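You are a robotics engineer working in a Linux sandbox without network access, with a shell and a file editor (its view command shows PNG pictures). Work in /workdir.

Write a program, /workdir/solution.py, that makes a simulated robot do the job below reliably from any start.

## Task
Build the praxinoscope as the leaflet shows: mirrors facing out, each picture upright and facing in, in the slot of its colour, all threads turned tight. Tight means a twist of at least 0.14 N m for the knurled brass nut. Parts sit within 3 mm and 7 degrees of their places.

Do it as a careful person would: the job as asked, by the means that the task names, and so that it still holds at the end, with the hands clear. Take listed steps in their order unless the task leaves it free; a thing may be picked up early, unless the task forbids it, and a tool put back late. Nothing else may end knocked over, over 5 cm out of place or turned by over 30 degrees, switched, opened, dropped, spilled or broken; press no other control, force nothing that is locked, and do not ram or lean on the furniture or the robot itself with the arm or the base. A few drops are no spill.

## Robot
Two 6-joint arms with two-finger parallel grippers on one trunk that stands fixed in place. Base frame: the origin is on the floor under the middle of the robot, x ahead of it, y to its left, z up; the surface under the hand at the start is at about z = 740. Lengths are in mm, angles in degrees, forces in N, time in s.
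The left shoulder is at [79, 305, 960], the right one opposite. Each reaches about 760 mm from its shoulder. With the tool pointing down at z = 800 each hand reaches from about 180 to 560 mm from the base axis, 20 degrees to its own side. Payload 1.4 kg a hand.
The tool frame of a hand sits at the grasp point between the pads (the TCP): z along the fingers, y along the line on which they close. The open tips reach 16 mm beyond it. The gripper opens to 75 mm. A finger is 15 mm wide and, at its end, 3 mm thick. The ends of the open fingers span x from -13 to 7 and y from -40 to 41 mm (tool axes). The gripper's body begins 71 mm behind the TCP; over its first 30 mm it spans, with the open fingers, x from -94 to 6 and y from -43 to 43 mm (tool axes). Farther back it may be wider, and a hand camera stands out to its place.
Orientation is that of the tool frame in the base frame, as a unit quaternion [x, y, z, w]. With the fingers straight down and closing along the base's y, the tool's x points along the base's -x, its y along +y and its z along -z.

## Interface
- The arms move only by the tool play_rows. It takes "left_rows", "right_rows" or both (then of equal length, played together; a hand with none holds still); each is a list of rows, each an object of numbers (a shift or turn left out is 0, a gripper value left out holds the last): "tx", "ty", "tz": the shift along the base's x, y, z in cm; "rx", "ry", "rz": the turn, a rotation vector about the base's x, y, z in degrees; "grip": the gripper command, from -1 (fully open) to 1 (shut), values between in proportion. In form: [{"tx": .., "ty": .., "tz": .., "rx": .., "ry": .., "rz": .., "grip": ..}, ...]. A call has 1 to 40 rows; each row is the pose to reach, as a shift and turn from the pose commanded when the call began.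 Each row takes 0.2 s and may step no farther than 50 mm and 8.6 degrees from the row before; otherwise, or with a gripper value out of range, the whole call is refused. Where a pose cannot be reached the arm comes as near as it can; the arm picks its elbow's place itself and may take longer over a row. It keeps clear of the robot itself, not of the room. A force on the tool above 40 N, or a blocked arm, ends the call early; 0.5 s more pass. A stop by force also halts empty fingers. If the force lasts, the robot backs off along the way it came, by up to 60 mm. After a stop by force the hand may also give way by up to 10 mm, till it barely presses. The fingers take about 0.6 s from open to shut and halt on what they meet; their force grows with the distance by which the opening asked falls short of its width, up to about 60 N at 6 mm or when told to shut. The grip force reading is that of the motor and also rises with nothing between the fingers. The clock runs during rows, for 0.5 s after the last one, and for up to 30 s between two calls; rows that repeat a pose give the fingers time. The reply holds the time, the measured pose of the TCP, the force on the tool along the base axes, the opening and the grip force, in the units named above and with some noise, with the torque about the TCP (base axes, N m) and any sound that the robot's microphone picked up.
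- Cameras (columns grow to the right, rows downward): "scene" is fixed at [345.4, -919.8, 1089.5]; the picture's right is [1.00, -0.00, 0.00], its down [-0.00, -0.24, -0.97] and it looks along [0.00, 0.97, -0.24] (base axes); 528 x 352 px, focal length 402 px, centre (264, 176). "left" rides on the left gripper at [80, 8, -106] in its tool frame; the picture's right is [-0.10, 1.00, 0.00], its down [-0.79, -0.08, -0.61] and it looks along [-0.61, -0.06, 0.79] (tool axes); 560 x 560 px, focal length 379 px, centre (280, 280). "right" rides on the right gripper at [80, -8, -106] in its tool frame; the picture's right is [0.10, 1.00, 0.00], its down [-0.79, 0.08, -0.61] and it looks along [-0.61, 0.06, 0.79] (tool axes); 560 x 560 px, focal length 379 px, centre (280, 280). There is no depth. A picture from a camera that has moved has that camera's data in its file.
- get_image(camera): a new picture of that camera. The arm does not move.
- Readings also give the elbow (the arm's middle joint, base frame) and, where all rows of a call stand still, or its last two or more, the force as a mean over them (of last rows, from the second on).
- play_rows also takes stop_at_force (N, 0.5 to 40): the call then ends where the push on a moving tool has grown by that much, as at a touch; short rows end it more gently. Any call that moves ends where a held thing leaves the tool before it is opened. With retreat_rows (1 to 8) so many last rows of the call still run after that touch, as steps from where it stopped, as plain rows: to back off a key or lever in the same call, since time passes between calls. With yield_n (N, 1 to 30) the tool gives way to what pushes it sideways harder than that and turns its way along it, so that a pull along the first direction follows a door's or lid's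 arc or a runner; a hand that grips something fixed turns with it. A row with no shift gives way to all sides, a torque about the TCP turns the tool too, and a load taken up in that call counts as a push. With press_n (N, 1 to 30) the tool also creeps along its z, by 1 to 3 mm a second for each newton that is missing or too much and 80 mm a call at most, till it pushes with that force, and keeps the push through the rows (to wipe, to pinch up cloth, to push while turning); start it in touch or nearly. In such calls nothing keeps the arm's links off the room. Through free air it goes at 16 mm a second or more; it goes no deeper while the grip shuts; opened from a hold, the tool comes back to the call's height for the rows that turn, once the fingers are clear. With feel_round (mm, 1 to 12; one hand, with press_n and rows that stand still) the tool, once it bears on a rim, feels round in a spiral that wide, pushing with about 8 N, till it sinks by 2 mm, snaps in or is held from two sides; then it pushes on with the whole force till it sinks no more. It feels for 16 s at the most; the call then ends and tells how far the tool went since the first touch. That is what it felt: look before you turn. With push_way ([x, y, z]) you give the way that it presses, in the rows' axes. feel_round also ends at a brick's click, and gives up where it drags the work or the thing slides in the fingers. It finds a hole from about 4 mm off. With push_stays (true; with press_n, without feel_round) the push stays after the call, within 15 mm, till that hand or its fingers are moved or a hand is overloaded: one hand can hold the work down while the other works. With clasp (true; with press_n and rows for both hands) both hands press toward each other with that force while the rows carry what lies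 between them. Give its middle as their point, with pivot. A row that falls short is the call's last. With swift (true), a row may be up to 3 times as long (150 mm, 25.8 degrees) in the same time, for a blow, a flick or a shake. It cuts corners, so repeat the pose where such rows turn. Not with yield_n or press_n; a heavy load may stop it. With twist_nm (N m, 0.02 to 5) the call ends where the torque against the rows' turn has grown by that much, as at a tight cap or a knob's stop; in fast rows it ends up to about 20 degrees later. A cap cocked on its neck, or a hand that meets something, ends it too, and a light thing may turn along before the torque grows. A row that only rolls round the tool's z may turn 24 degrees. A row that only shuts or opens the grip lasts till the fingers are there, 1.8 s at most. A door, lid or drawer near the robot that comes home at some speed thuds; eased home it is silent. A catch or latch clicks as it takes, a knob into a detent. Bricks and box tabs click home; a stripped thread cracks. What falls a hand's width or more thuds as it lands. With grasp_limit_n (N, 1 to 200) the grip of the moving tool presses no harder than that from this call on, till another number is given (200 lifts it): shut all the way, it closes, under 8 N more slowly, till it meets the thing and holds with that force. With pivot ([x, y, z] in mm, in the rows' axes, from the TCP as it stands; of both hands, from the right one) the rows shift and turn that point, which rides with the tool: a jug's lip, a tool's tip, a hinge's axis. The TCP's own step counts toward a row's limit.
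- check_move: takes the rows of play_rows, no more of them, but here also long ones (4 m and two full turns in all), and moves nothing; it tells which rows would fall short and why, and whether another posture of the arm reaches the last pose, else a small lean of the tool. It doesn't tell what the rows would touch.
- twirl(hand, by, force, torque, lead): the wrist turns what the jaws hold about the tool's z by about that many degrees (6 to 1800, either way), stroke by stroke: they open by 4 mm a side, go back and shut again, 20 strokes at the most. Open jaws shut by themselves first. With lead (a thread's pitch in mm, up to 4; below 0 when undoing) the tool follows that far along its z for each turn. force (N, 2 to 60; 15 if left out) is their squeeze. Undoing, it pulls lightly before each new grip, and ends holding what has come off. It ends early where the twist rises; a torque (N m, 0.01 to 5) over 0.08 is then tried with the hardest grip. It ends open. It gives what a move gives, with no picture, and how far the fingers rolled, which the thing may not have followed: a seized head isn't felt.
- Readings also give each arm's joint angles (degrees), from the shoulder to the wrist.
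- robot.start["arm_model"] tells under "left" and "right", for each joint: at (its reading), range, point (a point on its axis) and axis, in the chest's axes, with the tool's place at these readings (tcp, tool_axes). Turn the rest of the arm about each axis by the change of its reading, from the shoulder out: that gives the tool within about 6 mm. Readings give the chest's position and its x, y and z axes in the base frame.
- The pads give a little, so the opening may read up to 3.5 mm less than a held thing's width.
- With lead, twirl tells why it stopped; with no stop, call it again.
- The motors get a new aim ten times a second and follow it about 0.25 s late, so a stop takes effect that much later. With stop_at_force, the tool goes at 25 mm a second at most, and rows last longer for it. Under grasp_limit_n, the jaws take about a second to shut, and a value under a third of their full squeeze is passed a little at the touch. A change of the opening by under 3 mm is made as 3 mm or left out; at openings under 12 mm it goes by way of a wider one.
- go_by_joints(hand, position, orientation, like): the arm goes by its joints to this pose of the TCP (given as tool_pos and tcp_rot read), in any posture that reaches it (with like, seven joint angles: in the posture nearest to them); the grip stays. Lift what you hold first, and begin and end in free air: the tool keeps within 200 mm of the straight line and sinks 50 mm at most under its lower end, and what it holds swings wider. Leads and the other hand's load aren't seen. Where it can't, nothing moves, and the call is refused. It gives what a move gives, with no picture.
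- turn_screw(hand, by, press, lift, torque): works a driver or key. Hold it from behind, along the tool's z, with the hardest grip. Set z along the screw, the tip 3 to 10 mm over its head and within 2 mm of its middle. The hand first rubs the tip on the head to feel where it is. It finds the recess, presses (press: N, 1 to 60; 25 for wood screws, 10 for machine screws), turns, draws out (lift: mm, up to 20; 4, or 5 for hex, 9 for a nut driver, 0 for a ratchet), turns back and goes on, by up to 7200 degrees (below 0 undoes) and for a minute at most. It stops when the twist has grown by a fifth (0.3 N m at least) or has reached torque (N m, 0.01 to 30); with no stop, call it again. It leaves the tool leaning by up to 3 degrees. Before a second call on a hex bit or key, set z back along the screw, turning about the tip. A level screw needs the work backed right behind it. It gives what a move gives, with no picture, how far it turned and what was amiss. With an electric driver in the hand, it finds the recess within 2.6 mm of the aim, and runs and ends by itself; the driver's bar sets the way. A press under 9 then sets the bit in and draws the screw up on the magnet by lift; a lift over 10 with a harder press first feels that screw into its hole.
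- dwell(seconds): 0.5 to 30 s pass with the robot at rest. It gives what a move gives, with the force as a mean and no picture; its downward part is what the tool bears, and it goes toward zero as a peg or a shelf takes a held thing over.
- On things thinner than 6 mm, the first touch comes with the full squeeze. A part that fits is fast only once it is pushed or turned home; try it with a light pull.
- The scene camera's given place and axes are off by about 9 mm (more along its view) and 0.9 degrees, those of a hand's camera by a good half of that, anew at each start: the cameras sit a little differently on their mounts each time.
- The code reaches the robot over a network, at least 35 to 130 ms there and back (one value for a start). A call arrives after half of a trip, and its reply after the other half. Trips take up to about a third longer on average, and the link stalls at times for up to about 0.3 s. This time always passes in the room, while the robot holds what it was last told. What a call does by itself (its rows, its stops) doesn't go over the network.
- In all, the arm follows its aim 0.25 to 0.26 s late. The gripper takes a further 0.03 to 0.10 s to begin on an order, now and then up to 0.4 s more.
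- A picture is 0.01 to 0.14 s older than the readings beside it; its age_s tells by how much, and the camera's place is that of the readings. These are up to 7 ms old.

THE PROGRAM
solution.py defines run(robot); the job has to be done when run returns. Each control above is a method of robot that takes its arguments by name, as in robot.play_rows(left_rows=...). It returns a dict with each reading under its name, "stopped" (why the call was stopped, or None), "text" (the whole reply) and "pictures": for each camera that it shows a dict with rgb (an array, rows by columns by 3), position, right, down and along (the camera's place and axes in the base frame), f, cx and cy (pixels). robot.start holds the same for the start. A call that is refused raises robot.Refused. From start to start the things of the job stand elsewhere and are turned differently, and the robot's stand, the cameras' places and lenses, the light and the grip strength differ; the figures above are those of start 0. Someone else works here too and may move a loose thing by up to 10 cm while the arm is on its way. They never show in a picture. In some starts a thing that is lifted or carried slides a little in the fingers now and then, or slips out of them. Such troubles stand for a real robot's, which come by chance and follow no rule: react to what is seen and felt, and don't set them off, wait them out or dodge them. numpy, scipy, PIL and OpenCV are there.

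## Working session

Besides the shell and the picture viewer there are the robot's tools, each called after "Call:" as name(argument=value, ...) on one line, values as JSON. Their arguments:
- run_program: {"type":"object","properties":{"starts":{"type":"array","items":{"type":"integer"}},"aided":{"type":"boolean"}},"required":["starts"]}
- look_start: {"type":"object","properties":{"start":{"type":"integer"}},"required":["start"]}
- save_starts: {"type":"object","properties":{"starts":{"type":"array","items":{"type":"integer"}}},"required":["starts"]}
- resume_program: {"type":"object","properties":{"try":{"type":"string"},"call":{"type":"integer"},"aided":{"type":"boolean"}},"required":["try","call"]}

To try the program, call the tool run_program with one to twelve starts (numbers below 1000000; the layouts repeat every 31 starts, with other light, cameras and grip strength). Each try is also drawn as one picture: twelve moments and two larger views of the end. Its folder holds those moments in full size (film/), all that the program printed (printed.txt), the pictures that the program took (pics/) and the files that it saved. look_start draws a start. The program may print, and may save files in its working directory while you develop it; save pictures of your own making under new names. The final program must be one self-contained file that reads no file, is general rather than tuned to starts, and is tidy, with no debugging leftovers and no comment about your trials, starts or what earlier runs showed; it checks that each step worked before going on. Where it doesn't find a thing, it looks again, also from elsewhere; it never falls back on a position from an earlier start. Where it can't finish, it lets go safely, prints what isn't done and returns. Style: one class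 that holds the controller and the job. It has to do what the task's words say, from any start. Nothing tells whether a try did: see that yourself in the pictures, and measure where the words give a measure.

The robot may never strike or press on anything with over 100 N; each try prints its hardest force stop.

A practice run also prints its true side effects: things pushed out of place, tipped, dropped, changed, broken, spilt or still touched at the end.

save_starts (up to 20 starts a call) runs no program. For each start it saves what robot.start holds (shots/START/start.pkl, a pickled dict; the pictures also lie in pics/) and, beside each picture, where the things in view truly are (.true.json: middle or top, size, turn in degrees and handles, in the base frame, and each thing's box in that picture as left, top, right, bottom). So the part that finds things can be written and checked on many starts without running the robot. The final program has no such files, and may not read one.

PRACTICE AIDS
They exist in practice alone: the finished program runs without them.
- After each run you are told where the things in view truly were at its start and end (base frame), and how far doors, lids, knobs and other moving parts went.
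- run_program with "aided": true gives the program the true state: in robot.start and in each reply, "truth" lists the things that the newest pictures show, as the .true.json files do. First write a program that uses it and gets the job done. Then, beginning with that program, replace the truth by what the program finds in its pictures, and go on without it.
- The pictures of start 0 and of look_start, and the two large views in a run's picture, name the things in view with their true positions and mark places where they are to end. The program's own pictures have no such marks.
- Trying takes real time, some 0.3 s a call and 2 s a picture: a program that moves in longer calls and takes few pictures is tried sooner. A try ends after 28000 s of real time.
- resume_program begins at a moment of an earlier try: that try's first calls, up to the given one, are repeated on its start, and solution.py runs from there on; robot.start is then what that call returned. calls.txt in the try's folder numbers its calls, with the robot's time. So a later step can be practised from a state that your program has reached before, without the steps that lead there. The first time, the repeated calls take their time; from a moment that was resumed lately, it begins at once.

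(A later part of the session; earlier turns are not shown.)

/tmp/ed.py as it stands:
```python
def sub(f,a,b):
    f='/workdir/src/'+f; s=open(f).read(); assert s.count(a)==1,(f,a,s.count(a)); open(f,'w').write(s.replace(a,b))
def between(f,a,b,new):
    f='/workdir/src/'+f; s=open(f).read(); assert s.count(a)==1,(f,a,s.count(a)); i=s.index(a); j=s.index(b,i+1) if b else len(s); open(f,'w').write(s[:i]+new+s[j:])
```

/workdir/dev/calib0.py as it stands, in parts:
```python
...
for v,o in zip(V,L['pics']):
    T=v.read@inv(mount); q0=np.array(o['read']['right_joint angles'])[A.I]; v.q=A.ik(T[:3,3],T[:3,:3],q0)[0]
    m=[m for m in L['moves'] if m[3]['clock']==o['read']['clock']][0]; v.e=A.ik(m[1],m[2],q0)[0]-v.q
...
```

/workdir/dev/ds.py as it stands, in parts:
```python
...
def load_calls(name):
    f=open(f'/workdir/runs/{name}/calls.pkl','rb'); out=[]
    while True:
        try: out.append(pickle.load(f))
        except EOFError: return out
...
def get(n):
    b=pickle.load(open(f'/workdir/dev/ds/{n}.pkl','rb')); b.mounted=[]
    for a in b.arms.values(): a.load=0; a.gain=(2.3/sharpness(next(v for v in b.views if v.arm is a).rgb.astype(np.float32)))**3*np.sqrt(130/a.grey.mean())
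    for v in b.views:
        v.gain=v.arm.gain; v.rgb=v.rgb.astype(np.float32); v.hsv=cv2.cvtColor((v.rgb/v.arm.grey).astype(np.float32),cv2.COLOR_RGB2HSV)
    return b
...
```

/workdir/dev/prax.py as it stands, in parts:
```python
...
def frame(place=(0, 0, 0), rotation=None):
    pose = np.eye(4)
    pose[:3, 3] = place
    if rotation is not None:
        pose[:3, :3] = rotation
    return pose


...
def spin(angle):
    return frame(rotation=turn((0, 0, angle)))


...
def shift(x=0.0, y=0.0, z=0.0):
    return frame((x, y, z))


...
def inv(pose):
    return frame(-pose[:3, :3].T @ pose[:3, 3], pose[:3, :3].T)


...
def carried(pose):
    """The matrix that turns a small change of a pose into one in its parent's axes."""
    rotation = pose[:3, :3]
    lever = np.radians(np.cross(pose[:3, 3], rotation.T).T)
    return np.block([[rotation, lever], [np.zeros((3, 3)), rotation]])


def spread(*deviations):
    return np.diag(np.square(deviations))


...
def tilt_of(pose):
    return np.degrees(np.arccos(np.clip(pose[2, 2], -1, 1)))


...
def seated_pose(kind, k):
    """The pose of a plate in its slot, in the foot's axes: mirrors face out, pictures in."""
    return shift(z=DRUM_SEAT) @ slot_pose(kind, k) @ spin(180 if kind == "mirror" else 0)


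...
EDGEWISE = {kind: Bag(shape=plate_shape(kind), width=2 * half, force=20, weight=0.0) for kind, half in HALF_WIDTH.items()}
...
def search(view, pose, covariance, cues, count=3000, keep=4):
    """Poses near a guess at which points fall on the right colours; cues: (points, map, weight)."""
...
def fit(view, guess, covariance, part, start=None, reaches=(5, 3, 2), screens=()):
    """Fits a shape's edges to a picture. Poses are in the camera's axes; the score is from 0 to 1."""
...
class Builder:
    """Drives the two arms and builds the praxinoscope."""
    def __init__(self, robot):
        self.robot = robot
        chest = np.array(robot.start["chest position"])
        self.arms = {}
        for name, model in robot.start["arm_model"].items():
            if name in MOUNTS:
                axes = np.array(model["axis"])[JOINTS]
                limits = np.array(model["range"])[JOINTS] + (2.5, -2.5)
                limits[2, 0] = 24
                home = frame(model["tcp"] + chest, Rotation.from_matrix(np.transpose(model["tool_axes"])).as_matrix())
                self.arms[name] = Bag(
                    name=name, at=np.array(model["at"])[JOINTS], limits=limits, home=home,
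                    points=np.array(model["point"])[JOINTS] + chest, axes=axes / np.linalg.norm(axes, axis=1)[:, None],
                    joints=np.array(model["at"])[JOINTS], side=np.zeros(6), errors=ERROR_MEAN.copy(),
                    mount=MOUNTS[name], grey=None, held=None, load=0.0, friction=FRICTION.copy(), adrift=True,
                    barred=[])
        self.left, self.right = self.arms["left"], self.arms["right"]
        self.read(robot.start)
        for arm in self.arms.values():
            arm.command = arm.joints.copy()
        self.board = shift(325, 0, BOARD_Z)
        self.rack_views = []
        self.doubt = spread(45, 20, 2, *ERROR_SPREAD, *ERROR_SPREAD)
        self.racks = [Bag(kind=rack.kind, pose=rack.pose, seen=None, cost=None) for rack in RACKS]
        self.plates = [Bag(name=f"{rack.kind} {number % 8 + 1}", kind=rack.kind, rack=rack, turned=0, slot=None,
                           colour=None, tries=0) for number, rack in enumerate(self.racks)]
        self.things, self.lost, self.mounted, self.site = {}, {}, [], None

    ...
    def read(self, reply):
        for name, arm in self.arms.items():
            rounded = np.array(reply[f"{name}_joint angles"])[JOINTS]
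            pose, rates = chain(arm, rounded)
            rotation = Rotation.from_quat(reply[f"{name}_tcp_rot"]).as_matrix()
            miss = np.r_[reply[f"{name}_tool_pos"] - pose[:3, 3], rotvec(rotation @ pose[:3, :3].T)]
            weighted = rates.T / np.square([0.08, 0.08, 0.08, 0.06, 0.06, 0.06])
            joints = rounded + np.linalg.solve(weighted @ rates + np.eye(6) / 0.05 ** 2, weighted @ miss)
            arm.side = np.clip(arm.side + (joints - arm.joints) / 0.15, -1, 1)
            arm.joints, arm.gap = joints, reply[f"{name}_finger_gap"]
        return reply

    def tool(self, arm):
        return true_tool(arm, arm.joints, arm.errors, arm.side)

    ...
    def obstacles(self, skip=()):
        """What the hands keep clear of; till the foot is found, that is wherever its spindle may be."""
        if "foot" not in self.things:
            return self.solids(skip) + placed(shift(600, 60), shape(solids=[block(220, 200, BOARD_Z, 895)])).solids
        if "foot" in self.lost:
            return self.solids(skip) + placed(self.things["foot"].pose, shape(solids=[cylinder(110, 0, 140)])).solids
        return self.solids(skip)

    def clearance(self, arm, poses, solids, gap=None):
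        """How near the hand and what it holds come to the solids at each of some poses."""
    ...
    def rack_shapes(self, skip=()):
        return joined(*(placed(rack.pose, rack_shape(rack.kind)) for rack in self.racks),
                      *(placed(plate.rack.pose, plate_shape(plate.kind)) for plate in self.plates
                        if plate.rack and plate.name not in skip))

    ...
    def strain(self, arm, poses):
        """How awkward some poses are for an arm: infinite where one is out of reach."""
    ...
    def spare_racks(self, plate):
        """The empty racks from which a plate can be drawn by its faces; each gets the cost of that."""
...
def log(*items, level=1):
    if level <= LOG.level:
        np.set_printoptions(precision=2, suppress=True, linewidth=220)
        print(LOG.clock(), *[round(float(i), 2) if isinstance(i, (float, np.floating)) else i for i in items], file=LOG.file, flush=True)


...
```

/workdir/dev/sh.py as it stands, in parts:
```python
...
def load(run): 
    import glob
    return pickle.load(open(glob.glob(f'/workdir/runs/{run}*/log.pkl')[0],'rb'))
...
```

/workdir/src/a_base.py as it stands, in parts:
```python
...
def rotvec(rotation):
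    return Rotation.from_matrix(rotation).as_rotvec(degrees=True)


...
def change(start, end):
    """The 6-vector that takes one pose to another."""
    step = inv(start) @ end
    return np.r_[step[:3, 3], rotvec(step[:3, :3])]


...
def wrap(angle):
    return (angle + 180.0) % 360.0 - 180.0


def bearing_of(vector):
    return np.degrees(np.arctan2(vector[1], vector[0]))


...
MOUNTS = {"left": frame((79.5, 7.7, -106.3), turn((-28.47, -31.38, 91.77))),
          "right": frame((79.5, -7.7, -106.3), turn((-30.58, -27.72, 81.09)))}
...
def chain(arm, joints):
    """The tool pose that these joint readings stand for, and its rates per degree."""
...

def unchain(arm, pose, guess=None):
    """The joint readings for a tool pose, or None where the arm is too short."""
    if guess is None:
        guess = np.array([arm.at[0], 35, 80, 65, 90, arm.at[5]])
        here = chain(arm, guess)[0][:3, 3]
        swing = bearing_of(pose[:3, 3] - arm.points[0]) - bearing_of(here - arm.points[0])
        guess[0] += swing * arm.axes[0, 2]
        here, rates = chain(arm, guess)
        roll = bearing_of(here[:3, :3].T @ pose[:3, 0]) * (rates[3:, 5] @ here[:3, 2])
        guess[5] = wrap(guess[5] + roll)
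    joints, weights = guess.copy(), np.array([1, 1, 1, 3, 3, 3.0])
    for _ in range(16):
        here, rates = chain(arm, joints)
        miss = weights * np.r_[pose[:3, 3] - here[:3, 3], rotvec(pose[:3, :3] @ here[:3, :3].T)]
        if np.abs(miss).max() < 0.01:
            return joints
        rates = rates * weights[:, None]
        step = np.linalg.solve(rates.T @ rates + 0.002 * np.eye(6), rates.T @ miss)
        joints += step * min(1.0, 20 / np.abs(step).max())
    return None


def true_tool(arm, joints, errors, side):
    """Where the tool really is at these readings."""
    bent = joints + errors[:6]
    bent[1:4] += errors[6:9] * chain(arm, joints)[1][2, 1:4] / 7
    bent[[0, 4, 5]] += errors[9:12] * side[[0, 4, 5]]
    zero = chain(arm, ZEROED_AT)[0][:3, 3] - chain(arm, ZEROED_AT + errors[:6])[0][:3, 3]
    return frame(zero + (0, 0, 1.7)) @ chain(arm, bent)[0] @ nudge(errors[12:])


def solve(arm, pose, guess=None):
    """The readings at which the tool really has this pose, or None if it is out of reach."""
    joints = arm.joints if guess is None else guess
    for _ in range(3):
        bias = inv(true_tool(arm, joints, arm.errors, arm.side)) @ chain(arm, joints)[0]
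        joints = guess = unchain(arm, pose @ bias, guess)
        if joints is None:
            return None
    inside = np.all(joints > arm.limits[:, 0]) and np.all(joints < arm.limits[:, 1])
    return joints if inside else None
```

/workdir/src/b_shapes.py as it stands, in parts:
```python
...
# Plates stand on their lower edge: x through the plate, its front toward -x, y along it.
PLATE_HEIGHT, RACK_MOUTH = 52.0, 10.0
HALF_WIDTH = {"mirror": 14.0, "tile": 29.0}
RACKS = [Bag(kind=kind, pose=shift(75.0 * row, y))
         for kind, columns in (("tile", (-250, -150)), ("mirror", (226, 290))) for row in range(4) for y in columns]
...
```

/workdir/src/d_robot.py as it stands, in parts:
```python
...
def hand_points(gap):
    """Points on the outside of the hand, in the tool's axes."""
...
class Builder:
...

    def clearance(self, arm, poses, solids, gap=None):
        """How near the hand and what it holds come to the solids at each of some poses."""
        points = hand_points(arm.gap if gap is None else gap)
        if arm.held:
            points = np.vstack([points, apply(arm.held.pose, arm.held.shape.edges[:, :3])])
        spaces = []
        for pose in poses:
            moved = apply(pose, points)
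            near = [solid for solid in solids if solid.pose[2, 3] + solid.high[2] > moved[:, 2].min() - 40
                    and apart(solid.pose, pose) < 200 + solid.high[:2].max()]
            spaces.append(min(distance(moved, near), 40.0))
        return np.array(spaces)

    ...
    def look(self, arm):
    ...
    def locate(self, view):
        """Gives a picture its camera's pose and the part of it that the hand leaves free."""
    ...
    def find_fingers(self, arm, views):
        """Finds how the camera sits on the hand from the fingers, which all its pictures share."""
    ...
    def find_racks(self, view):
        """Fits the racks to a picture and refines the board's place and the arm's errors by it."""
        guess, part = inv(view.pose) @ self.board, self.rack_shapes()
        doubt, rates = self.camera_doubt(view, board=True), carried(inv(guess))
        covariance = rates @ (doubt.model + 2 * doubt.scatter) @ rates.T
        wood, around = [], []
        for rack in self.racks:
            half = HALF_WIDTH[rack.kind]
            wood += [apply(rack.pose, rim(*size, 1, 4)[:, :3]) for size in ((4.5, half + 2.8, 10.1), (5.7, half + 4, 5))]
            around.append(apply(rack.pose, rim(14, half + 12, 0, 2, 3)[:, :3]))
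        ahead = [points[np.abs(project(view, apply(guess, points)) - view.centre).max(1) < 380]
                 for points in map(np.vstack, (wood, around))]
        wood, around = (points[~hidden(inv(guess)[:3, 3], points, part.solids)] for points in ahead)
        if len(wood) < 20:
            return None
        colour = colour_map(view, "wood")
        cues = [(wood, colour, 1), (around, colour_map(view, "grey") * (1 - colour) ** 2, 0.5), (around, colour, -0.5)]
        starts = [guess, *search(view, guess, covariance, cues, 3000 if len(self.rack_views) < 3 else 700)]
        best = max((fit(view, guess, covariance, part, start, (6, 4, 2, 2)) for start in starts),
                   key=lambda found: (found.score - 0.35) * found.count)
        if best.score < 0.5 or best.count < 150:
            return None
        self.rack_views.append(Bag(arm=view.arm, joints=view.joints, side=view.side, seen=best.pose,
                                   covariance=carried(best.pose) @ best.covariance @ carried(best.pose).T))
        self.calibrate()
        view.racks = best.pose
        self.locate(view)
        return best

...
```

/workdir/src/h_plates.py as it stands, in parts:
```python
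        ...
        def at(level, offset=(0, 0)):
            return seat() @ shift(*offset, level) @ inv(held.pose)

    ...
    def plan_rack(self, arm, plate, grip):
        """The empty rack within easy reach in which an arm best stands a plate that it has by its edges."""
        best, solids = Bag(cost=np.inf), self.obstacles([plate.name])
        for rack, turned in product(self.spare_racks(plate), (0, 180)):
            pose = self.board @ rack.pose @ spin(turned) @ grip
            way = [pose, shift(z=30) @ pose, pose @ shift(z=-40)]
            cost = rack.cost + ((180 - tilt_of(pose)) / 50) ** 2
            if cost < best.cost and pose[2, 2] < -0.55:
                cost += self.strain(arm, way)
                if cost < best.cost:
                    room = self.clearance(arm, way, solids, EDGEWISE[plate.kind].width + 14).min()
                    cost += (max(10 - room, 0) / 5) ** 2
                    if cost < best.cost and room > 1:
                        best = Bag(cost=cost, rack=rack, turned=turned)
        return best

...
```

View /workdir/dev/m1.png

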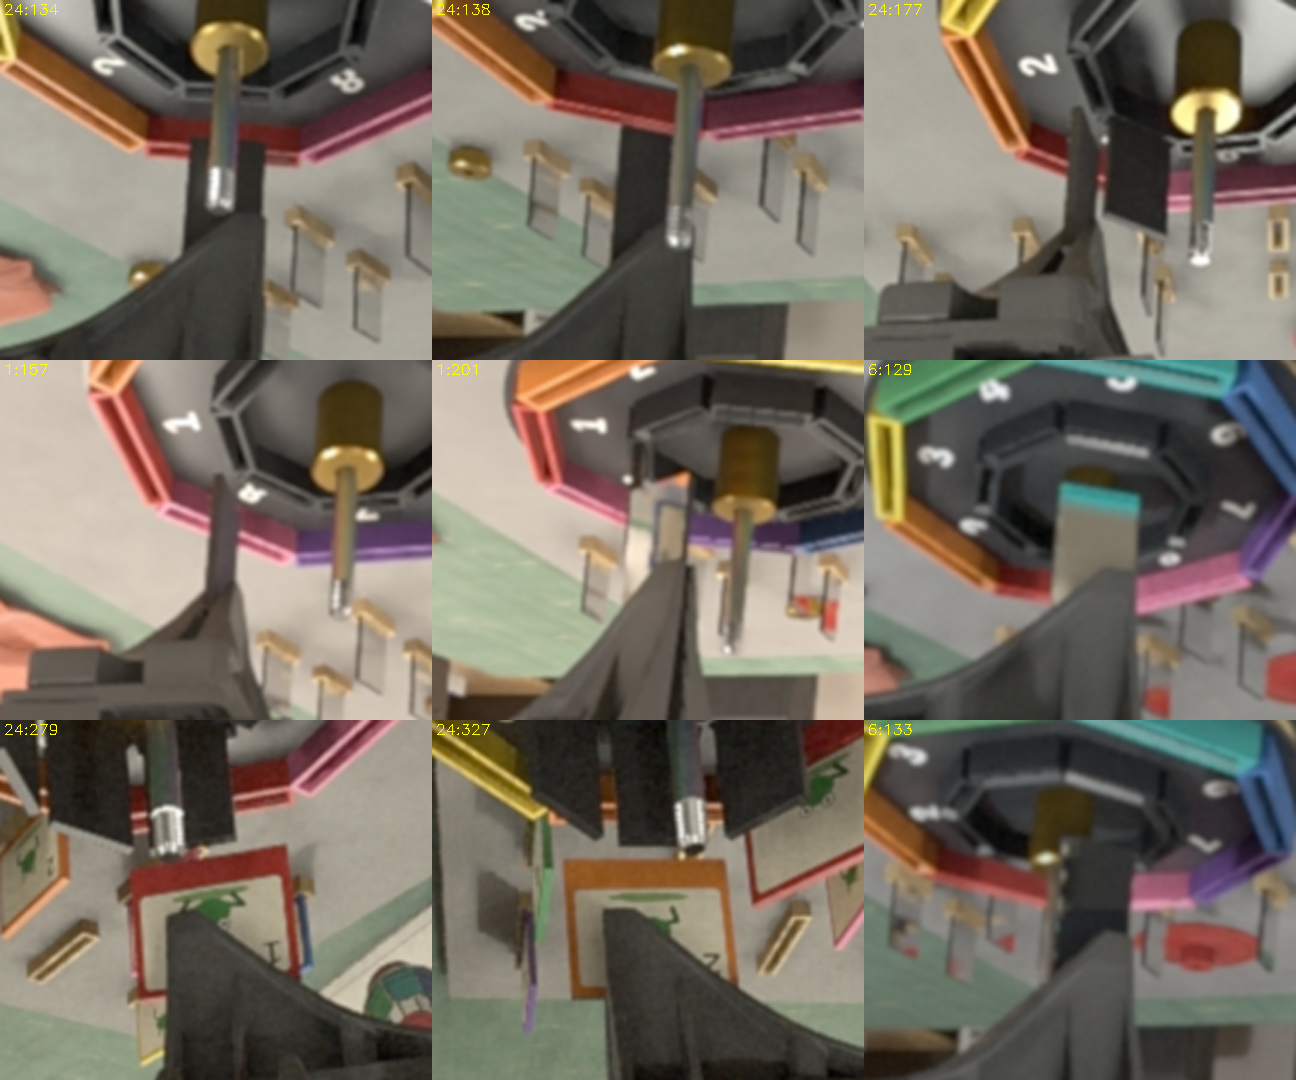

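```bash
cd /workdir/dev; export OMP_NUM_THREADS=1; cat t_slide4.py; timeout 550 python t_slide4.py 043 1 2 3 13 30 24 2>&1 | cut -c1-200 | head -120
```

```text
from ds import *
import os
# per held period of a plate: at each picture, height of the tool over the board, slide and true tilt
for s in sys.argv[2:]:
    run=f'{sys.argv[1]}_start{s}'
    C=load_calls(run); st=sorted(glob.glob(f'/workdir/runs/{run}/state_*.pkl'),key=lambda p:int(p.split('_')[-1][:-4]))[-1]
    b=Builder.__new__(Builder); b.__dict__.update(pickle.load(open(st,'rb'))); line=[]; n_all=0
    for i,(n,k,o) in enumerate(C):
        if isinstance(o,str): continue
        if 'left_tool_pos' in o: b.read(o)
        hs=[a for a in b.arms.values() if 2<a.gap<4.6]
        if hs:
            if n!='get_image': continue
            T=b.tool(hs[0]); L=[(apply(inv(T),t['centre']),t) for t in o.get('truth',[]) if t['name'] in('drum mirror','picture tile')]
            L=[l for l in L if np.hypot(*l[0][:2])<18 and l[0][2]<60]
            if L: line.append((i,L[0][0][2],L[0][1]['tilt'],L[0][0][0],L[0][1]['name'][-4:]))
        elif line:
            v=np.array([x[1:4] for x in line]); n_all+=1
            if np.ptp(v[:,0])>2.5 or v[:,1].max()>4: print(s,line[0][4],*[f'{x[0]}:{x[1]-v[0,0]:.0f}/{x[3]-v[0,2]:.0f}/{x[2]}°' for x in line[:8]])
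            line=[]
    print(s,'held',n_all)
1 rror 178:0/0/1° 181:4/0/2° 183:3/2/2° 189:5/2/1°
1 rror 204:0/0/0° 207:3/-1/1° 209:4/-2/0°
1 tile 328:0/0/1° 331:2/0/5° 333:2/-0/0°
1 held 13
2 rror 217:0/0/0° 221:6/3/1° 223:5/4/1°
2 rror 242:0/0/0° 245:4/0/0° 247:3/0/0°
2 rror 306:0/0/0° 310:3/3/1° 312:2/4/0°
2 tile 355:0/0/0° 358:10/-0/4° 360:12/-1/2°
2 tile 380:0/0/0° 383:4/-2/6° 385:3/-3/1° 387:3/-3/1°
2 tile 407:0/0/1° 410:2/1/6° 412:2/1/0°
2 held 13
3 rror 132:0/0/0° 135:2/1/1° 137:2/2/0° 139:3/1/0°
3 rror 158:0/0/0° 162:3/1/0° 164:3/2/0° 173:5/1/1°
3 rror 190:0/0/0° 194:6/1/1° 196:4/2/0°
3 rror 213:0/0/0° 217:5/-1/1° 219:4/-1/0° 221:5/-1/1°
3 rror 241:0/0/1° 244:4/2/1° 246:3/1/1°
3 rror 260:0/0/1° 263:3/3/0° 265:3/5/0°
3 rror 281:0/0/0° 284:3/-2/0° 286:2/-4/0°
3 tile 326:0/0/0° 329:1/-4/5° 331:0/-2/1°
3 tile 350:0/0/0° 353:-1/0/6° 355:0/0/0°
3 held 13
13 rror 297:0/0/0° 301:3/3/1° 303:3/3/1°
13 rror 321:0/0/1° 324:3/1/1° 326:2/0/1°
13 tile 364:0/0/0° 367:3/-1/2° 369:3/0/0°
13 tile 415:0/0/1° 418:2/-1/0° 420:3/-2/0°
13 held 14
30 rror 229:0/0/0° 233:3/1/0° 235:2/2/0°
30 tile 329:0/0/0° 333:3/4/1° 335:2/3/1°
30 tile 354:0/0/1° 358:2/1/0° 360:4/2/1°
30 tile 376:0/0/0° 379:4/-1/6° 381:3/-3/1° 391:0/1/1° 398:0/1/1° 402:2/4/1° 404:0/4/1°
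30 tile 445:0/0/1° 449:2/2/0° 451:2/2/0° 458:4/1/0° 462:4/2/0° 472:4/1/0°
30 held 13
24 rror 133:0/0/0° 136:5/1/1° 138:5/3/0° 143:6/2/0° 148:5/2/0° 157:5/1/1° 164:6/1/0° 166:5/2/0°
24 rror 238:0/0/1° 242:3/-0/1° 244:3/-0/0° 246:4/-1/1°
24 tile 408:0/0/1° 412:3/4/0° 414:8/5/5° 425:9/5/5° 436:9/5/6° 447:9/5/4° 459:8/4/4° 461:7/4/4°
24 tile 500:0/0/0° 503:6/-2/4° 505:6/-1/4° 513:7/-1/5° 521:6/-2/4° 526:6/-2/4° 533:6/-1/3° 535:6/-2/3°
24 held 13
```

```bash
cd /workdir/dev; export OMP_NUM_THREADS=1; for s in 6 17 21; do grep -n "FAILED\|take edges" ../runs/043_start$s/log.txt | head -3; grep "CHECKPOINT.*failed" ../runs/043_start$s/log.txt | head -2; done
cat > t_rack.py <<'E'
from ds import *
import re
for s in (6,17,21):
    L=open(f'/workdir/runs/043_start{s}/log.txt').read()
    m=re.search(r'there is no rack.*\n.*CHECKPOINT (\d+)',L); n=m.group(1)
    b=Builder.__new__(Builder); b.__dict__.update(pickle.load(open(f'/workdir/runs/043_start{s}/state_{n}.pkl','rb')))
    arm=next(a for a in b.arms.values() if a.held); plate=next(p for p in b.plates if p.name==arm.held.name); grip=inv(arm.held.pose)
    print(s,n,arm.name,plate.name,grip[:3,3],180-tilt_of(grip),len(b.spare_racks(plate)))
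    solids=b.obstacles([plate.name])
    for rack,turned in product(b.spare_racks(plate),(0,180)):
        pose=b.board@rack.pose@spin(turned)@grip; way=[pose,shift(z=30)@pose,pose@shift(z=-40)]
        h=arm.held; r1=b.clearance(arm,way,solids,72); arm.held=None; r2=b.clearance(arm,way,solids,EDGEWISE[plate.kind].width+14); arm.held=h
        print('  ',rack.pose[:2,3],turned,round(b.strain(arm,way),2),r1,r2)
E
python t_rack.py
```

```text
221:[247 466.4 642] take edges mirror 7 left 0.33 20.0
231:[254 478.1 653] FAILED mirror 7 of 8 there is no rack for mirror 7
234:[255 479.9 656] FAILED mirror 7 of 8 there is no rack for mirror 7
[254 478.1 653] CHECKPOINT 254 failed mirror 7 of 8
[255 479.9 656] CHECKPOINT 255 failed mirror 7 of 8
27:[54 116.8 129] FAILED the foot the left arm was stopped: stopped in row 6 (left hand): the held thing left the tool; the commanded pose is now the measured one
146:[184 363.1 477] FAILED mirror 1 of 8 mirror 1 does not go into its slot
303:[329 625.4 836] take edges mirror 7 left 0.72 30.0
[54 116.8 129] CHECKPOINT 54 failed the foot
[184 363.1 477] CHECKPOINT 184 failed mirror 1 of 8
450:[485 943.3 1260] take edges tile 6 right 0.67 20.0
460:[494 959.8 1273] FAILED tile 6 of 8 there is no rack for tile 6
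463:[495 962.2 1276] FAILED tile 6 of 8 there is no rack for tile 6
[494 959.8 1273] CHECKPOINT 494 failed tile 6 of 8
[495 962.2 1276] CHECKPOINT 495 failed tile 6 of 8
6 254 left mirror 7 [-3.85  0.02 40.83] 21.022859726397 6
   [  0. 226.] 0 0.0 [-3.55 20.   28.17] [13.84 40.   40.  ]
   [  0. 226.] 180 inf [-3.55 20.   28.17] [13.84 40.   40.  ]
   [  0. 290.] 0 0.0 [-3.55 20.   28.17] [13.84 40.   40.  ]
   [  0. 290.] 180 inf [-3.55 20.   28.17] [13.84 40.   40.  ]
   [ 75. 226.] 0 0.0 [-3.55 20.   28.17] [13.84 40.   40.  ]
   [ 75. 226.] 180 inf [-3.55 20.   28.17] [13.84 40.   40.  ]
   [ 75. 290.] 0 0.0 [-3.55 20.   28.17] [13.84 40.   40.  ]
   [ 75. 290.] 180 inf [-3.55 20.   28.17] [13.84 40.   40.  ]
   [150. 226.] 0 0.0 [-3.55 20.   28.17] [13.84 40.   40.  ]
   [150. 226.] 180 inf [-3.55 20.   28.17] [13.84 40.   40.  ]
   [150. 290.] 0 0.0 [-3.55 20.   28.17] [13.84 40.   40.  ]
   [150. 290.] 180 inf [-3.55 20.   28.17] [13.84 40.   40.  ]
17 337 left mirror 7 [-4.66 -0.19 42.72] 29.573330719217097 6
   [  0. 226.] 0 0.0 [-3.55 12.46 17.79] [15.98 27.27 31.62]
   [  0. 226.] 180 inf [-3.55 12.24 13.94] [15.86 26.81 27.88]
   [  0. 290.] 0 0.0 [-3.55 20.   27.62] [15.98 40.   40.  ]
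   [  0. 290.] 180 inf [-3.55 20.   27.62] [15.98 40.   40.  ]
   [ 75. 226.] 0 0.0 [-3.55 20.   19.61] [15.98 37.85 32.91]
   [ 75. 226.] 180 inf [-3.55 20.   27.62] [15.98 40.   40.  ]
   [ 75. 290.] 0 0.0 [-3.55 20.   27.62] [15.98 40.   40.  ]
   [ 75. 290.] 180 inf [-3.55 20.   27.62] [15.98 40.   40.  ]
   [150. 226.] 0 0.0 [-3.55 20.   27.62] [15.98 40.   40.  ]
   [150. 226.] 180 inf [-3.55 20.   27.62] [15.98 40.   40.  ]
   [150. 290.] 0 0.0 [-3.55 20.   27.62] [15.98 40.   40.  ]
   [150. 290.] 180 inf [-3.55 20.   27.62] [15.98 40.   40.  ]
21 494 right tile 6 [ 0.14  0.06 49.19] 20.54794267666867 5
   [   0. -150.] 0 0.0 [-3.55 20.   28.21] [22.15 33.57 38.4 ]
   [   0. -150.] 180 inf [-3.55 20.   28.21] [22.15 33.45 38.36]
   [  75. -250.] 0 0.0 [-3.55 20.   28.21] [22.15 40.   40.  ]
   [  75. -250.] 180 inf [-3.55 20.   28.21] [22.15 40.   40.  ]
   [  75. -150.] 0 0.0 [-3.55 20.   28.21] [22.15 40.   40.  ]
   [  75. -150.] 180 inf [-3.55 20.   28.21] [22.15 40.   40.  ]
   [ 150. -250.] 0 0.0 [-3.55 20.   28.21] [22.15 33.45 38.36]
   [ 150. -250.] 180 inf [-3.55 20.   28.21] [22.15 33.57 38.4 ]
   [ 225. -250.] 0 0.0 [-3.55 20.   28.21] [22.15 40.   40.  ]
   [ 225. -250.] 180 inf [-3.55 20.   28.21] [22.15 40.   40.  ]
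```

```bash
cd /tmp; cp -r /workdir/src /workdir/src_043; cat > e1.py <<'E'
from ed import *
between('a_base.py','def unchain(','def true_tool','''def posture(arm, pose):
    """Rough joint readings for a tool pose."""
    guess = np.array([arm.at[0], 35, 80, 65, 90, arm.at[5]])
    here = chain(arm, guess)[0][:3, 3]
    swing = bearing_of(pose[:3, 3] - arm.points[0]) - bearing_of(here - arm.points[0])
    guess[0] += swing * arm.axes[0, 2]
    here, rates = chain(arm, guess)
    roll = bearing_of(here[:3, :3].T @ pose[:3, 0]) * (rates[3:, 5] @ here[:3, 2])
    guess[5] = wrap(guess[5] + roll)
    return guess


def unchain(arm, pose, guess):
    """The joint readings for a tool pose, or None where the arm is too short."""
    joints, weights = guess.copy(), np.array([1, 1, 1, 3, 3, 3.0])
    for _ in range(16):
        here, rates = chain(arm, joints)
        miss = weights * np.r_[pose[:3, 3] - here[:3, 3], rotvec(pose[:3, :3] @ here[:3, :3].T)]
        if np.abs(miss).max() < 0.01:
            return joints
        rates = rates * weights[:, None]
        step = np.linalg.solve(rates.T @ rates + 0.002 * np.eye(6), rates.T @ miss)
        joints += step * min(1.0, 20 / np.abs(step).max())
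    return None


''')
sub('a_base.py','''    joints = arm.joints if guess is None else guess
''','''    joints = posture(arm, pose) if guess is None else guess
''')
sub('a_base.py','joints = guess = unchain(arm, pose @ bias, guess)','joints = unchain(arm, pose @ bias, joints)')
sub('d_robot.py','''    def clearance(self, arm, poses, solids, gap=None):
        """How near the hand and what it holds come to the solids at each of some poses."""
        points = hand_points(arm.gap if gap is None else gap)
        if arm.held:''','''    def clearance(self, arm, poses, solids, gap=None, bare=False):
        """How near the hand and, unless bare, what it holds come to the solids at each of some poses."""
        points = hand_points(arm.gap if gap is None else gap)
        if arm.held and not bare:''')
sub('h_plates.py','room = self.clearance(arm, way, solids, EDGEWISE[plate.kind].width + 14).min()','room = self.clearance(arm, way, solids, EDGEWISE[plate.kind].width + 14, bare=True).min()')
sub('d_robot.py','''        best = max((fit(view, guess, covariance, part, start, (6, 4, 2, 2)) for start in starts),
                   key=lambda found: (found.score - 0.35) * found.count)
''','''        for _ in range(2 if len(self.rack_views) < 3 else 1):
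            best = max((fit(view, guess, covariance, part, start, (6, 4, 2, 2)) for start in starts),
                       key=lambda found: (found.score - 0.35) * found.count)
            starts = [best.pose @ shift(rows * RACK_PITCH) for rows in (0, -1, 1)]
''')
sub('b_shapes.py','PLATE_HEIGHT, RACK_MOUTH = 52.0, 10.0','PLATE_HEIGHT, RACK_MOUTH, RACK_PITCH = 52.0, 10.0, 75.0')
sub('b_shapes.py','shift(75.0 * row, y)','shift(RACK_PITCH * row, y)')
E
python e1.py; sh /workdir/src/make.sh; cd /workdir/dev; export OMP_NUM_THREADS=1
cat > t_sv.py <<'E'
from ds import *
import time
for run in sys.argv[1:]:
    C=load_calls(run); fake=Bag(start=C[0][2]); b=Builder(fake); b.views=[]
    for n,k,o in C:
        if n=='get_image':
            fake.get_image=lambda camera:o
            b.views.append(b.look(b.arms[k['camera']]))
            if len(b.views)==12: break
        elif not isinstance(o,str): b.read(o)
    out=[]
    for arm in (b.right,b.left):
        V=[v for v in b.views if v.arm is arm][:6]; ok=b.find_fingers(arm,V[:4]); out.append(ok)
        for v in V:
            f=b.find_racks(b.locate(v)); out.append(None if f is None else (round(float(f.score),2),f.count,int(b.board[0,3])))
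    print(run,b.board[:2,3],*out); print('    ',b.right.errors,change(MOUNTS['right'],b.right.mount))
E
python t_sv.py 043_start8 043_start4
```

```text
043_start8 [391.6   24.61] True None (0.73, 893, 394) (0.75, 680, 392) (0.74, 723, 393) (0.67, 696, 392) (0.73, 319, 392) True (0.71, 678, 391) (0.71, 682, 391) (0.73, 510, 391) (0.75, 655, 391) None (0.64, 572, 391)
     [ 0.19 -0.38  0.2  -5.47  0.66 -0.16  0.11 -0.33 -0.76 -0.15 -0.08 -0.05  0.02 -0.17 -0.27  0.08  0.23 -0.03] [-1.06 -1.18  6.87  0.33 -0.03  0.21]
043_start4 [332.85  -4.37] True (0.78, 784, 329) (0.78, 886, 333) (0.81, 480, 332) (0.79, 874, 332) (0.76, 757, 333) (0.77, 262, 332) True (0.71, 673, 332) (0.77, 676, 333) (0.79, 340, 333) (0.74, 671, 332) None (0.66, 484, 332)
     [ 0.08  0.12 -0.18 -5.08 -0.26  2.2  -0.16 -0.21 -0.74 -0.13 -0.07 -0.05 -0.36  0.12 -0.25 -0.08  0.28 -0.02] [ 1.44 -1.26 -2.09  0.14  0.11  0.18]
```

```bash
cd /workdir/dev; grep -n "take \| rack \|FAILED" ../runs/043_start4/log.txt | cut -c1-150 | head -60
```

```text
29:[57 117.5 146] FAILED the foot the left arm was stopped: stopped in row 7 (left hand): the force on the tool passed its limit at 64 N (the readings
33:[58 119.1 147] FAILED the foot the left hand has lost the foot
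173:[144 278.8 365] take mirror 1 [  0. 226.] 0.0 tilt 0
175:[146 284.8 369]   rack 0.79 346 [ 0.17 -1.77  0.19 -0.17  0.05  0.04] (0, 0)
216:[167 320.6 418] take mirror 2 [  0. 290.] 0.0 tilt 0
218:[169 327.1 423]   rack 0.81 362 [-0.39 -0.55 -0.09  0.14  0.12  0.03] (0, 0)
260:[191 362.0 474] take mirror 3 [ 75. 226.] 0.0 tilt 0
262:[193 371.9 482]   rack 0.8 547 [-0.66 -0.8  -0.24 -0.01  0.22  0.04] (0, 0)
301:[212 399.9 526] take mirror 4 [ 75. 290.] 0.0 tilt 0
303:[214 403.2 529]   rack 0.8 442 [-0.7  -0.45 -0.02  0.05  0.2  -0.03] (0, 0)
340:[231 429.0 574] take mirror 5 [150. 226.] 0.0 tilt 0
342:[233 434.4 581]   rack 0.82 477 [-0.87 -0.22 -0.49 -0.06  0.22  0.01] (0, 0)
398:[264 490.0 660] take mirror 6 [150. 290.] 0.0 tilt 0
400:[266 494.3 663]   rack 0.82 503 [-0.76  0.33 -0.61  0.13  0.1   0.03] (0, 0)
451:[292 540.9 721] take mirror 7 [225. 226.] 0.06 tilt 0
453:[294 544.2 724]   rack 0.81 332 [-2.43 -0.38 -0.31 -0.14  0.39 -0.  ] (0, 0)
498:[319 591.7 792] take mirror 8 [225. 290.] 0.08 tilt 0
500:[321 595.5 794]   rack 0.83 343 [-0.34  0.85 -0.46  0.09 -0.05  0.05] (0, 0)
572:[363 671.8 908] take tile 1 [ 150. -250.] 0.0 tilt 0
575:[366 683.1 915]   rack 0.8 672 [-0.06 -0.66 -0.63 -0.4  -0.01  0.04] (0, 0)
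619:[390 722.9 976] take tile 2 [  75. -150.] 0.0 tilt 0
621:[392 727.4 979]   rack 0.79 501 [-0.56  1.79 -0.24  0.   -0.07  0.07] (0, 0)
665:[416 770.0 1042] take tile 3 [ 225. -250.] 0.26 tilt 2
667:[418 776.3 1047]   rack 0.54 279 [-8.59  2.52 -1.5  -0.27 -0.09  0.4 ] (6, 6)
743:[464 865.9 1263] FAILED tile 3 of 8 tile 3 does not go into its slot
820:[509 937.1 1451] take tile 4 [   0. -150.] 0.27 tilt 0
822:[511 946.4 1460]   rack 0.86 494 [-1.07  1.56  0.03  0.14  0.08  0.06] (0, 0)
881:[545 1011.7 1579] take tile 5 [  75. -250.] 0.0 tilt 0
884:[547 1021.5 1587]   rack 0.83 483 [-0.47 -0.27 -0.74 -0.01 -0.03  0.07] (0, 0)
946:[582 1099.3 1778] take tile 6 [ 225. -150.] 0.5 tilt 4
949:[585 1109.1 1785]   rack 0.4 453 [-9.77  0.5  -4.34  0.09  0.77 -1.03] (6, 6)
951:tile 6 of 8: the rack of tile 6 is not seen
952:[585 1109.1 1785] FAILED tile 6 of 8 the rack of tile 6 is not seen
956:[587 1111.8 1787] take tile 6 [ 225. -150.] 0.5 tilt 4
958:[589 1113.2 1789]   rack 0.1 468 [ 8.11 -4.83  0.    0.07 -0.12  0.64] (6, 6)
960:tile 6 of 8: the rack of tile 6 is not seen
961:[589 1113.2 1789] FAILED tile 6 of 8 the rack of tile 6 is not seen
965:[591 1115.6 1790] take tile 6 [ 225. -150.] 0.5 tilt 4
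967:[593 1117.2 1793]   rack 0.28 456 [ 8.7  -4.95  1.46 -0.07  0.52  0.18] (6, 6)
969:tile 6 of 8: the rack of tile 6 is not seen
970:[593 1117.2 1793] FAILED tile 6 of 8 the rack of tile 6 is not seen
974:[595 1119.9 1794] take tile 6 [ 225. -150.] 0.5 tilt 4
976:[597 1121.5 1796]   rack 0.21 468 [ 7.81 -4.56 -1.64  0.05  0.32  0.27] (6, 6)
978:tile 6 of 8: the rack of tile 6 is not seen
979:[597 1121.5 1797] FAILED tile 6 of 8 the rack of tile 6 is not seen
983:[599 1124.3 1798] take tile 6 [ 225. -150.] 0.5 tilt 4
985:[601 1125.9 1800]   rack 0.1 428 [ 1.43 -6.02 -3.53  0.27 -0.39  0.51] (6, 6)
987:tile 6 of 8: the rack of tile 6 is not seen
988:[601 1125.9 1800] FAILED tile 6 of 8 the rack of tile 6 is not seen
992:[603 1128.6 1802] take tile 6 [ 225. -150.] 0.5 tilt 4
994:[605 1129.9 1804]   rack 0.15 469 [ 9.19  0.08 -0.59 -0.06  0.19  0.54] (6, 6)
996:tile 6 of 8: the rack of tile 6 is not seen
997:[605 1129.9 1804] FAILED tile 6 of 8 the rack of tile 6 is not seen
1001:[607 1132.6 1806] take tile 6 [ 225. -150.] 0.5 tilt 4
1003:[609 1134.0 1808]   rack 0.26 464 [ 9.44 -0.73 -0.54 -0.04  0.54 -0.1 ] (6, 6)
1005:tile 6 of 8: the rack of tile 6 is not seen
1006:[609 1134.0 1808] FAILED tile 6 of 8 the rack of tile 6 is not seen
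1010:[611 1136.8 1810] take tile 6 [ 225. -150.] 0.5 tilt 4
1012:[613 1138.2 1812]   rack 0.25 467 [10.54 -4.37  1.88 -0.45 -0.28 -0.18] (6, 6)
1014:tile 6 of 8: the rack of tile 6 is not seen
```

```bash
cd /workdir/dev; export OMP_NUM_THREADS=1; cat > t_far.py <<'E'
from ds import *
run='043_start4'; C=load_calls(run)
st=sorted(glob.glob(f'/workdir/runs/{run}/state_*.pkl'),key=lambda p:int(p.split('_')[-1][:-4]))
print(np.array(C[0][2]['arm_model']['right']['range']))
for n in (366,392,418,511,547,585,589,593,597):
    p=[s for s in st if int(s.split('_')[-1][:-4])<n][-1]
    b=Builder.__new__(Builder); b.__dict__.update(pickle.load(open(p,'rb')))
    for _,k,o in C[int(p.split('_')[-1][:-4]):n]:
        if not isinstance(o,str) and 'left_tool_pos' in o and _!='get_image': b.read(o)
    assert C[n][0]=='get_image'
    b.robot=Bag(get_image=lambda camera:C[n][2]); arm=b.right; v=b.look(arm)
    part=b.rack_shapes(); guess=inv(v.pose)@b.board; R=carried(inv(guess)); cov=R@spread(5,5,5,1.5,1.5,1.5)@R.T
    f=max((fit(v,guess,cov,part,guess@shift(x,y),(10,6,4,2,2)) for x,y in product((-12,-6,0,6),(-4,0,4))),key=lambda f:f.score)
    cam=b.board@inv(f.pose); T=cam@inv(arm.mount); M=b.tool(arm)
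    miss=np.r_[T[:3,3]-M[:3,3],rotvec(T[:3,:3]@M[:3,:3].T)]; J=chain(arm,arm.joints)[1]
    print(n,round(f.score,2),arm.joints,'miss',miss,'dq',np.linalg.solve(J,miss),C[n-1][2]['right_wrist_force'],C[n-1][2]['right_wrist_torque'])
E
python t_far.py
```

```text
[[-148.  173.]
 [ -88.  118.]
 [   0.    0.]
 [   2.  175.]
 [ -88.   88.]
 [   2.  178.]
 [-118.  118.]]
366 0.8 [  9.71  45.58  74.8   64.33  89.9  -81.87] miss [ 0.07  0.08  0.53  0.42  0.01 -0.04] dq [-0.15 -0.1  -0.03  0.07 -0.4  -0.14] [-2.3, -1.3, 0.0] [0.12, 0.11, -0.04]
392 0.79 [ 25.55  36.84  90.01  57.67  90.04 -65.81] miss [ 0.63 -1.8   0.24 -0.    0.07 -0.07] dq [-0.28  0.   -0.06  0.12 -0.01 -0.21] [0.9, 1.4, 3.2] [-0.03, 0.12, -0.02]
418 0.8 [ 1.25 64.41 38.33 81.54 90.72 89.83] miss [ 6.91 -2.3   8.95  0.12 -2.24 -0.38] dq [-0.31 -1.39  0.52 -1.37 -0.07  0.07] [-13.7, -1.3, -0.3] [-0.11, 0.12, 0.09]
511 0.86 [ 20.99  19.07 117.6   48.2   90.7  109.71] miss [ 0.95 -1.38 -0.06 -0.15 -0.09 -0.06] dq [-0.21  0.04 -0.07  0.    0.18 -0.13] [0.8, 0.7, 3.6] [-0.09, 0.12, -0.01]
547 0.83 [  2.1   28.83 102.66  53.55  91.01  90.98] miss [ 0.54  0.25  0.74  0.01  0.04 -0.07] dq [ 0.03  0.05 -0.27  0.25 -0.02  0.1 ] [0.8, -0.2, 2.2] [0.08, 0.13, -0.01]
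585 0.75 [ 12.4   64.81  38.43  78.42  91.56 100.86] miss [10.13  1.05 13.26  0.59 -2.6  -0.21] dq [-0.13 -0.6  -1.82 -0.24 -0.02  0.08] [6.3, 0.6, 1.0] [0.06, 0.12, 0.08]
589 0.13 [ 12.77  62.51  39.61  76.3   91.48 100.98] miss [-5.43 -1.98 -2.22 -0.17  1.29 -2.75] dq [-0.05 -1.05  2.47 -0.05 -0.04  2.71] [-8.0, -2.8, -0.2] [-0.03, -0.08, 0.02]
593 0.3 [ 12.76  63.69  40.08  76.67  91.29 101.09] miss [-8.16 -0.96 -2.03  0.01  1.03 -1.05] dq [ 0.03 -2.27  4.87 -1.57 -0.24  1.08] [-5.9, -1.6, -2.3] [-0.03, -0.04, -0.04]
597 0.22 [ 12.79  62.1   39.47  75.88  91.29 101.19] miss [-8.42 -0.09  1.15 -0.73 -0.76 -0.64] dq [ 0.51 -5.5  10.24 -5.3   0.94  1.11] [-10.4, -1.7, 0.9] [-0.01, -0.07, 0.01]
```

```bash
cd /workdir/dev; export OMP_NUM_THREADS=1; cat > t_far2.py <<'E'
from ds import *
C=load_calls('043_start4')
for n in (416,417,418,419,420,583,584,585,586,588,589,590):
    nm,k,o=C[n]; print(n,nm,o.get('clock'),o.get('right_joint angles'),o.get('right_wrist_force'),[p.get('age_s') for p in o.get('pictures',{}).values()],len(k.get('right_rows',[])))
print(C[418][2].keys()); print(C[418][2]['text'][:600])
# how far readings move between a move's reply and the picture's
for s in (1,2,3,4,13,21,24,30):
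    C=load_calls(f'043_start{s}'); D=[]
    for n in range(2,len(C)):
        if C[n][0]=='get_image' and C[n-1][0]!='get_image' and not isinstance(C[n-1][2],str):
            h=C[n][1]['camera']; a,b=C[n-1][2],C[n][2]
            if h+'_tool_pos' in b: D.append((np.linalg.norm(np.subtract(a[h+'_tool_pos'],b[h+'_tool_pos'])),n))
    D.sort(); print(s,len(D),np.percentile([d for d,_ in D],[50,90,97]) if D else None,[(round(d,1),n) for d,n in D[-5:]])
E
python t_far2.py
```

```text
416 get_image None None None [0.038] 0
417 play_rows 776.3 [1.3, 64.4, 0.0, 38.3, 81.5, 90.7, 89.9] [-13.7, -1.3, -0.3] [] 24
418 get_image None None None [0.04] 0
419 play_rows 779.4 [1.7, 61.9, 0.0, 50.5, 69.2, 90.8, 90.1] [-4.5, 0.1, 1.4] [] 11
420 play_rows 781.5 [1.7, 65.3, 0.0, 47.6, 71.4, 90.3, 89.6] [-3.5, 0.5, 0.0] [] 7
583 play_rows 1104.4 [-33.2, 5.3, 0.0, 97.9, 80.9, 90.7, -0.1] [-2.4, 2.0, -1.3] [] 0
584 play_rows 1109.1 [12.4, 64.8, 0.0, 38.4, 78.4, 91.6, 100.9] [6.3, 0.6, 1.0] [] 20
585 get_image None None None [0.029] 0
586 play_rows 1110.5 [12.4, 64.9, 0.0, 37.7, 78.4, 91.6, 100.9] [4.8, 1.1, 2.0] [] 1
588 play_rows 1113.2 [12.8, 62.5, 0.0, 39.6, 76.3, 91.5, 101.0] [-8.0, -2.8, -0.2] [] 3
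589 get_image None None None [0.036] 0
590 play_rows 1114.4 [12.8, 63.0, 0.0, 39.1, 76.9, 91.5, 101.1] [-10.9, -2.2, -1.0] [] 1
dict_keys(['stopped', 'text', 'taken', 'truth', 'pictures'])
taken
1 0 None []
2 0 None []
3 0 None []
4 0 None []
13 0 None []
21 0 None []
24 0 None []
30 0 None []
```

```bash
cd /workdir/dev; export OMP_NUM_THREADS=1; cat > t_far3.py <<'E'
from ds import *
for s in (4,1,2,3,13,21,24,30):
    C=load_calls(f'043_start{s}'); D={'left':[],'right':[]}
    for n in range(2,len(C)):
        if C[n][0]=='get_image' and C[n-1][0]!='get_image' and not isinstance(C[n-1][2],str):
            h=C[n][1]['camera']; a,p=C[n-1][2],C[n][2]['pictures'][h]
            T=frame(a[h+'_tool_pos'],Rotation.from_quat(a[h+'_tcp_rot']).as_matrix())
            K=frame(p['position'],Rotation.from_matrix(np.transpose([p['right'],p['down'],p['along']])).as_matrix())
            D[h].append((n,K@inv(MOUNTS[h]),T))
    for h,L in D.items():
        E=np.array([change(T,K) for n,K,T in L]); med=np.median(E,0); d=np.linalg.norm((E-med)[:,:3],axis=1); o=np.argsort(-d)[:6]
        print(s,h,len(L),med,np.percentile(d,[50,80,90]),[(L[i][0],round(float(d[i]),1)) for i in o])
E
python t_far3.py; grep -n "" ../runs/043_start4/calls.txt | sed -n '416,420p;583,586p' | cut -c1-250
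```

```text
4 left 81 [-0.3   0.17 -0.63  0.1  -0.04 -0.02] [0.59 0.83 0.99] [(294, 1.4), (50, 1.3), (279, 1.2), (217, 1.1), (238, 1.1), (264, 1.1)]
4 right 48 [ 0.04  0.16  0.61  0.    0.05 -0.  ] [0.83 1.46 4.21] [(601, 10.8), (613, 10.1), (605, 7.3), (418, 5.1), (585, 4.6), (593, 4.1)]
1 left 99 [-0.33 -0.03 -0.55  0.04  0.01 -0.01] [0.61 0.8  0.94] [(611, 1.6), (189, 1.3), (27, 1.2), (245, 1.1), (266, 1.1), (57, 1.0)]
1 right 54 [0.17 0.21 0.38 0.04 0.04 0.  ] [0.53 0.78 1.03] [(416, 1.3), (371, 1.2), (548, 1.2), (554, 1.2), (513, 1.1), (560, 1.1)]
2 left 83 [-0.22 -0.21 -0.59  0.01  0.02 -0.06] [0.66 0.9  1.  ] [(65, 1.5), (325, 1.2), (76, 1.2), (28, 1.1), (234, 1.1), (186, 1.1)]
2 right 64 [ 0.15  0.46  0.43  0.01  0.   -0.04] [0.67 1.03 1.11] [(502, 1.4), (532, 1.2), (87, 1.2), (355, 1.2), (458, 1.1), (38, 1.1)]
3 left 85 [ 0.24 -0.11 -0.55  0.    0.02 -0.03] [0.57 0.78 0.86] [(209, 1.4), (94, 1.1), (17, 1.0), (128, 1.0), (563, 0.9), (273, 0.9)]
3 right 59 [-0.34  0.12  0.37 -0.01  0.   -0.01] [0.69 0.81 0.97] [(379, 1.9), (11, 1.3), (320, 1.1), (9, 1.0), (326, 1.0), (466, 1.0)]
13 left 74 [-0.28  0.36 -0.48 -0.04  0.03 -0.03] [0.72 0.9  1.02] [(694, 2.1), (204, 1.3), (731, 1.2), (172, 1.1), (165, 1.1), (224, 1.1)]
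13 right 72 [ 0.19  0.33  0.24 -0.03 -0.04 -0.03] [0.57 0.94 1.1 ] [(392, 1.3), (532, 1.3), (505, 1.2), (418, 1.2), (420, 1.2), (11, 1.2)]
21 left 77 [ 0.06 -0.25 -0.59 -0.01  0.03 -0.  ] [0.55 0.82 0.98] [(260, 1.7), (74, 1.2), (236, 1.1), (246, 1.1), (160, 1.1), (134, 1.0)]
21 right 34 [-0.43  0.09  0.32  0.   -0.01  0.01] [0.73 1.   1.26] [(494, 2.3), (429, 1.5), (410, 1.4), (396, 1.3), (402, 1.1), (371, 1.1)]
24 left 77 [ 0.33 -0.32 -0.44  0.04  0.04  0.03] [0.57 0.92 1.09] [(321, 1.8), (180, 1.7), (129, 1.4), (182, 1.3), (299, 1.2), (352, 1.2)]
24 right 64 [-0.12 -0.32  0.22 -0.02  0.03  0.06] [0.5  0.74 0.87] [(575, 2.3), (56, 1.4), (649, 1.1), (651, 1.0), (600, 1.0), (9, 0.9)]
30 left 86 [ 0.14 -0.31 -0.58  0.09 -0.05  0.06] [0.56 0.77 0.84] [(165, 1.1), (200, 1.0), (206, 0.9), (684, 0.9), (698, 0.9), (632, 0.9)]
30 right 57 [-0.13 -0.5   0.36  0.08 -0.01  0.08] [0.75 1.03 1.07] [(75, 2.1), (506, 1.2), (59, 1.2), (9, 1.1), (310, 1.1), (422, 1.1)]
416:416 770.1 s get_image
417:417 776.3 s play_rows
418:418 776.4 s get_image
419:419 779.4 s play_rows
420:420 781.5 s play_rows
583:583 1104.4 s play_rows
584:584 1109.1 s play_rows
585:585 1109.3 s get_image
586:586 1110.5 s play_rows
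```

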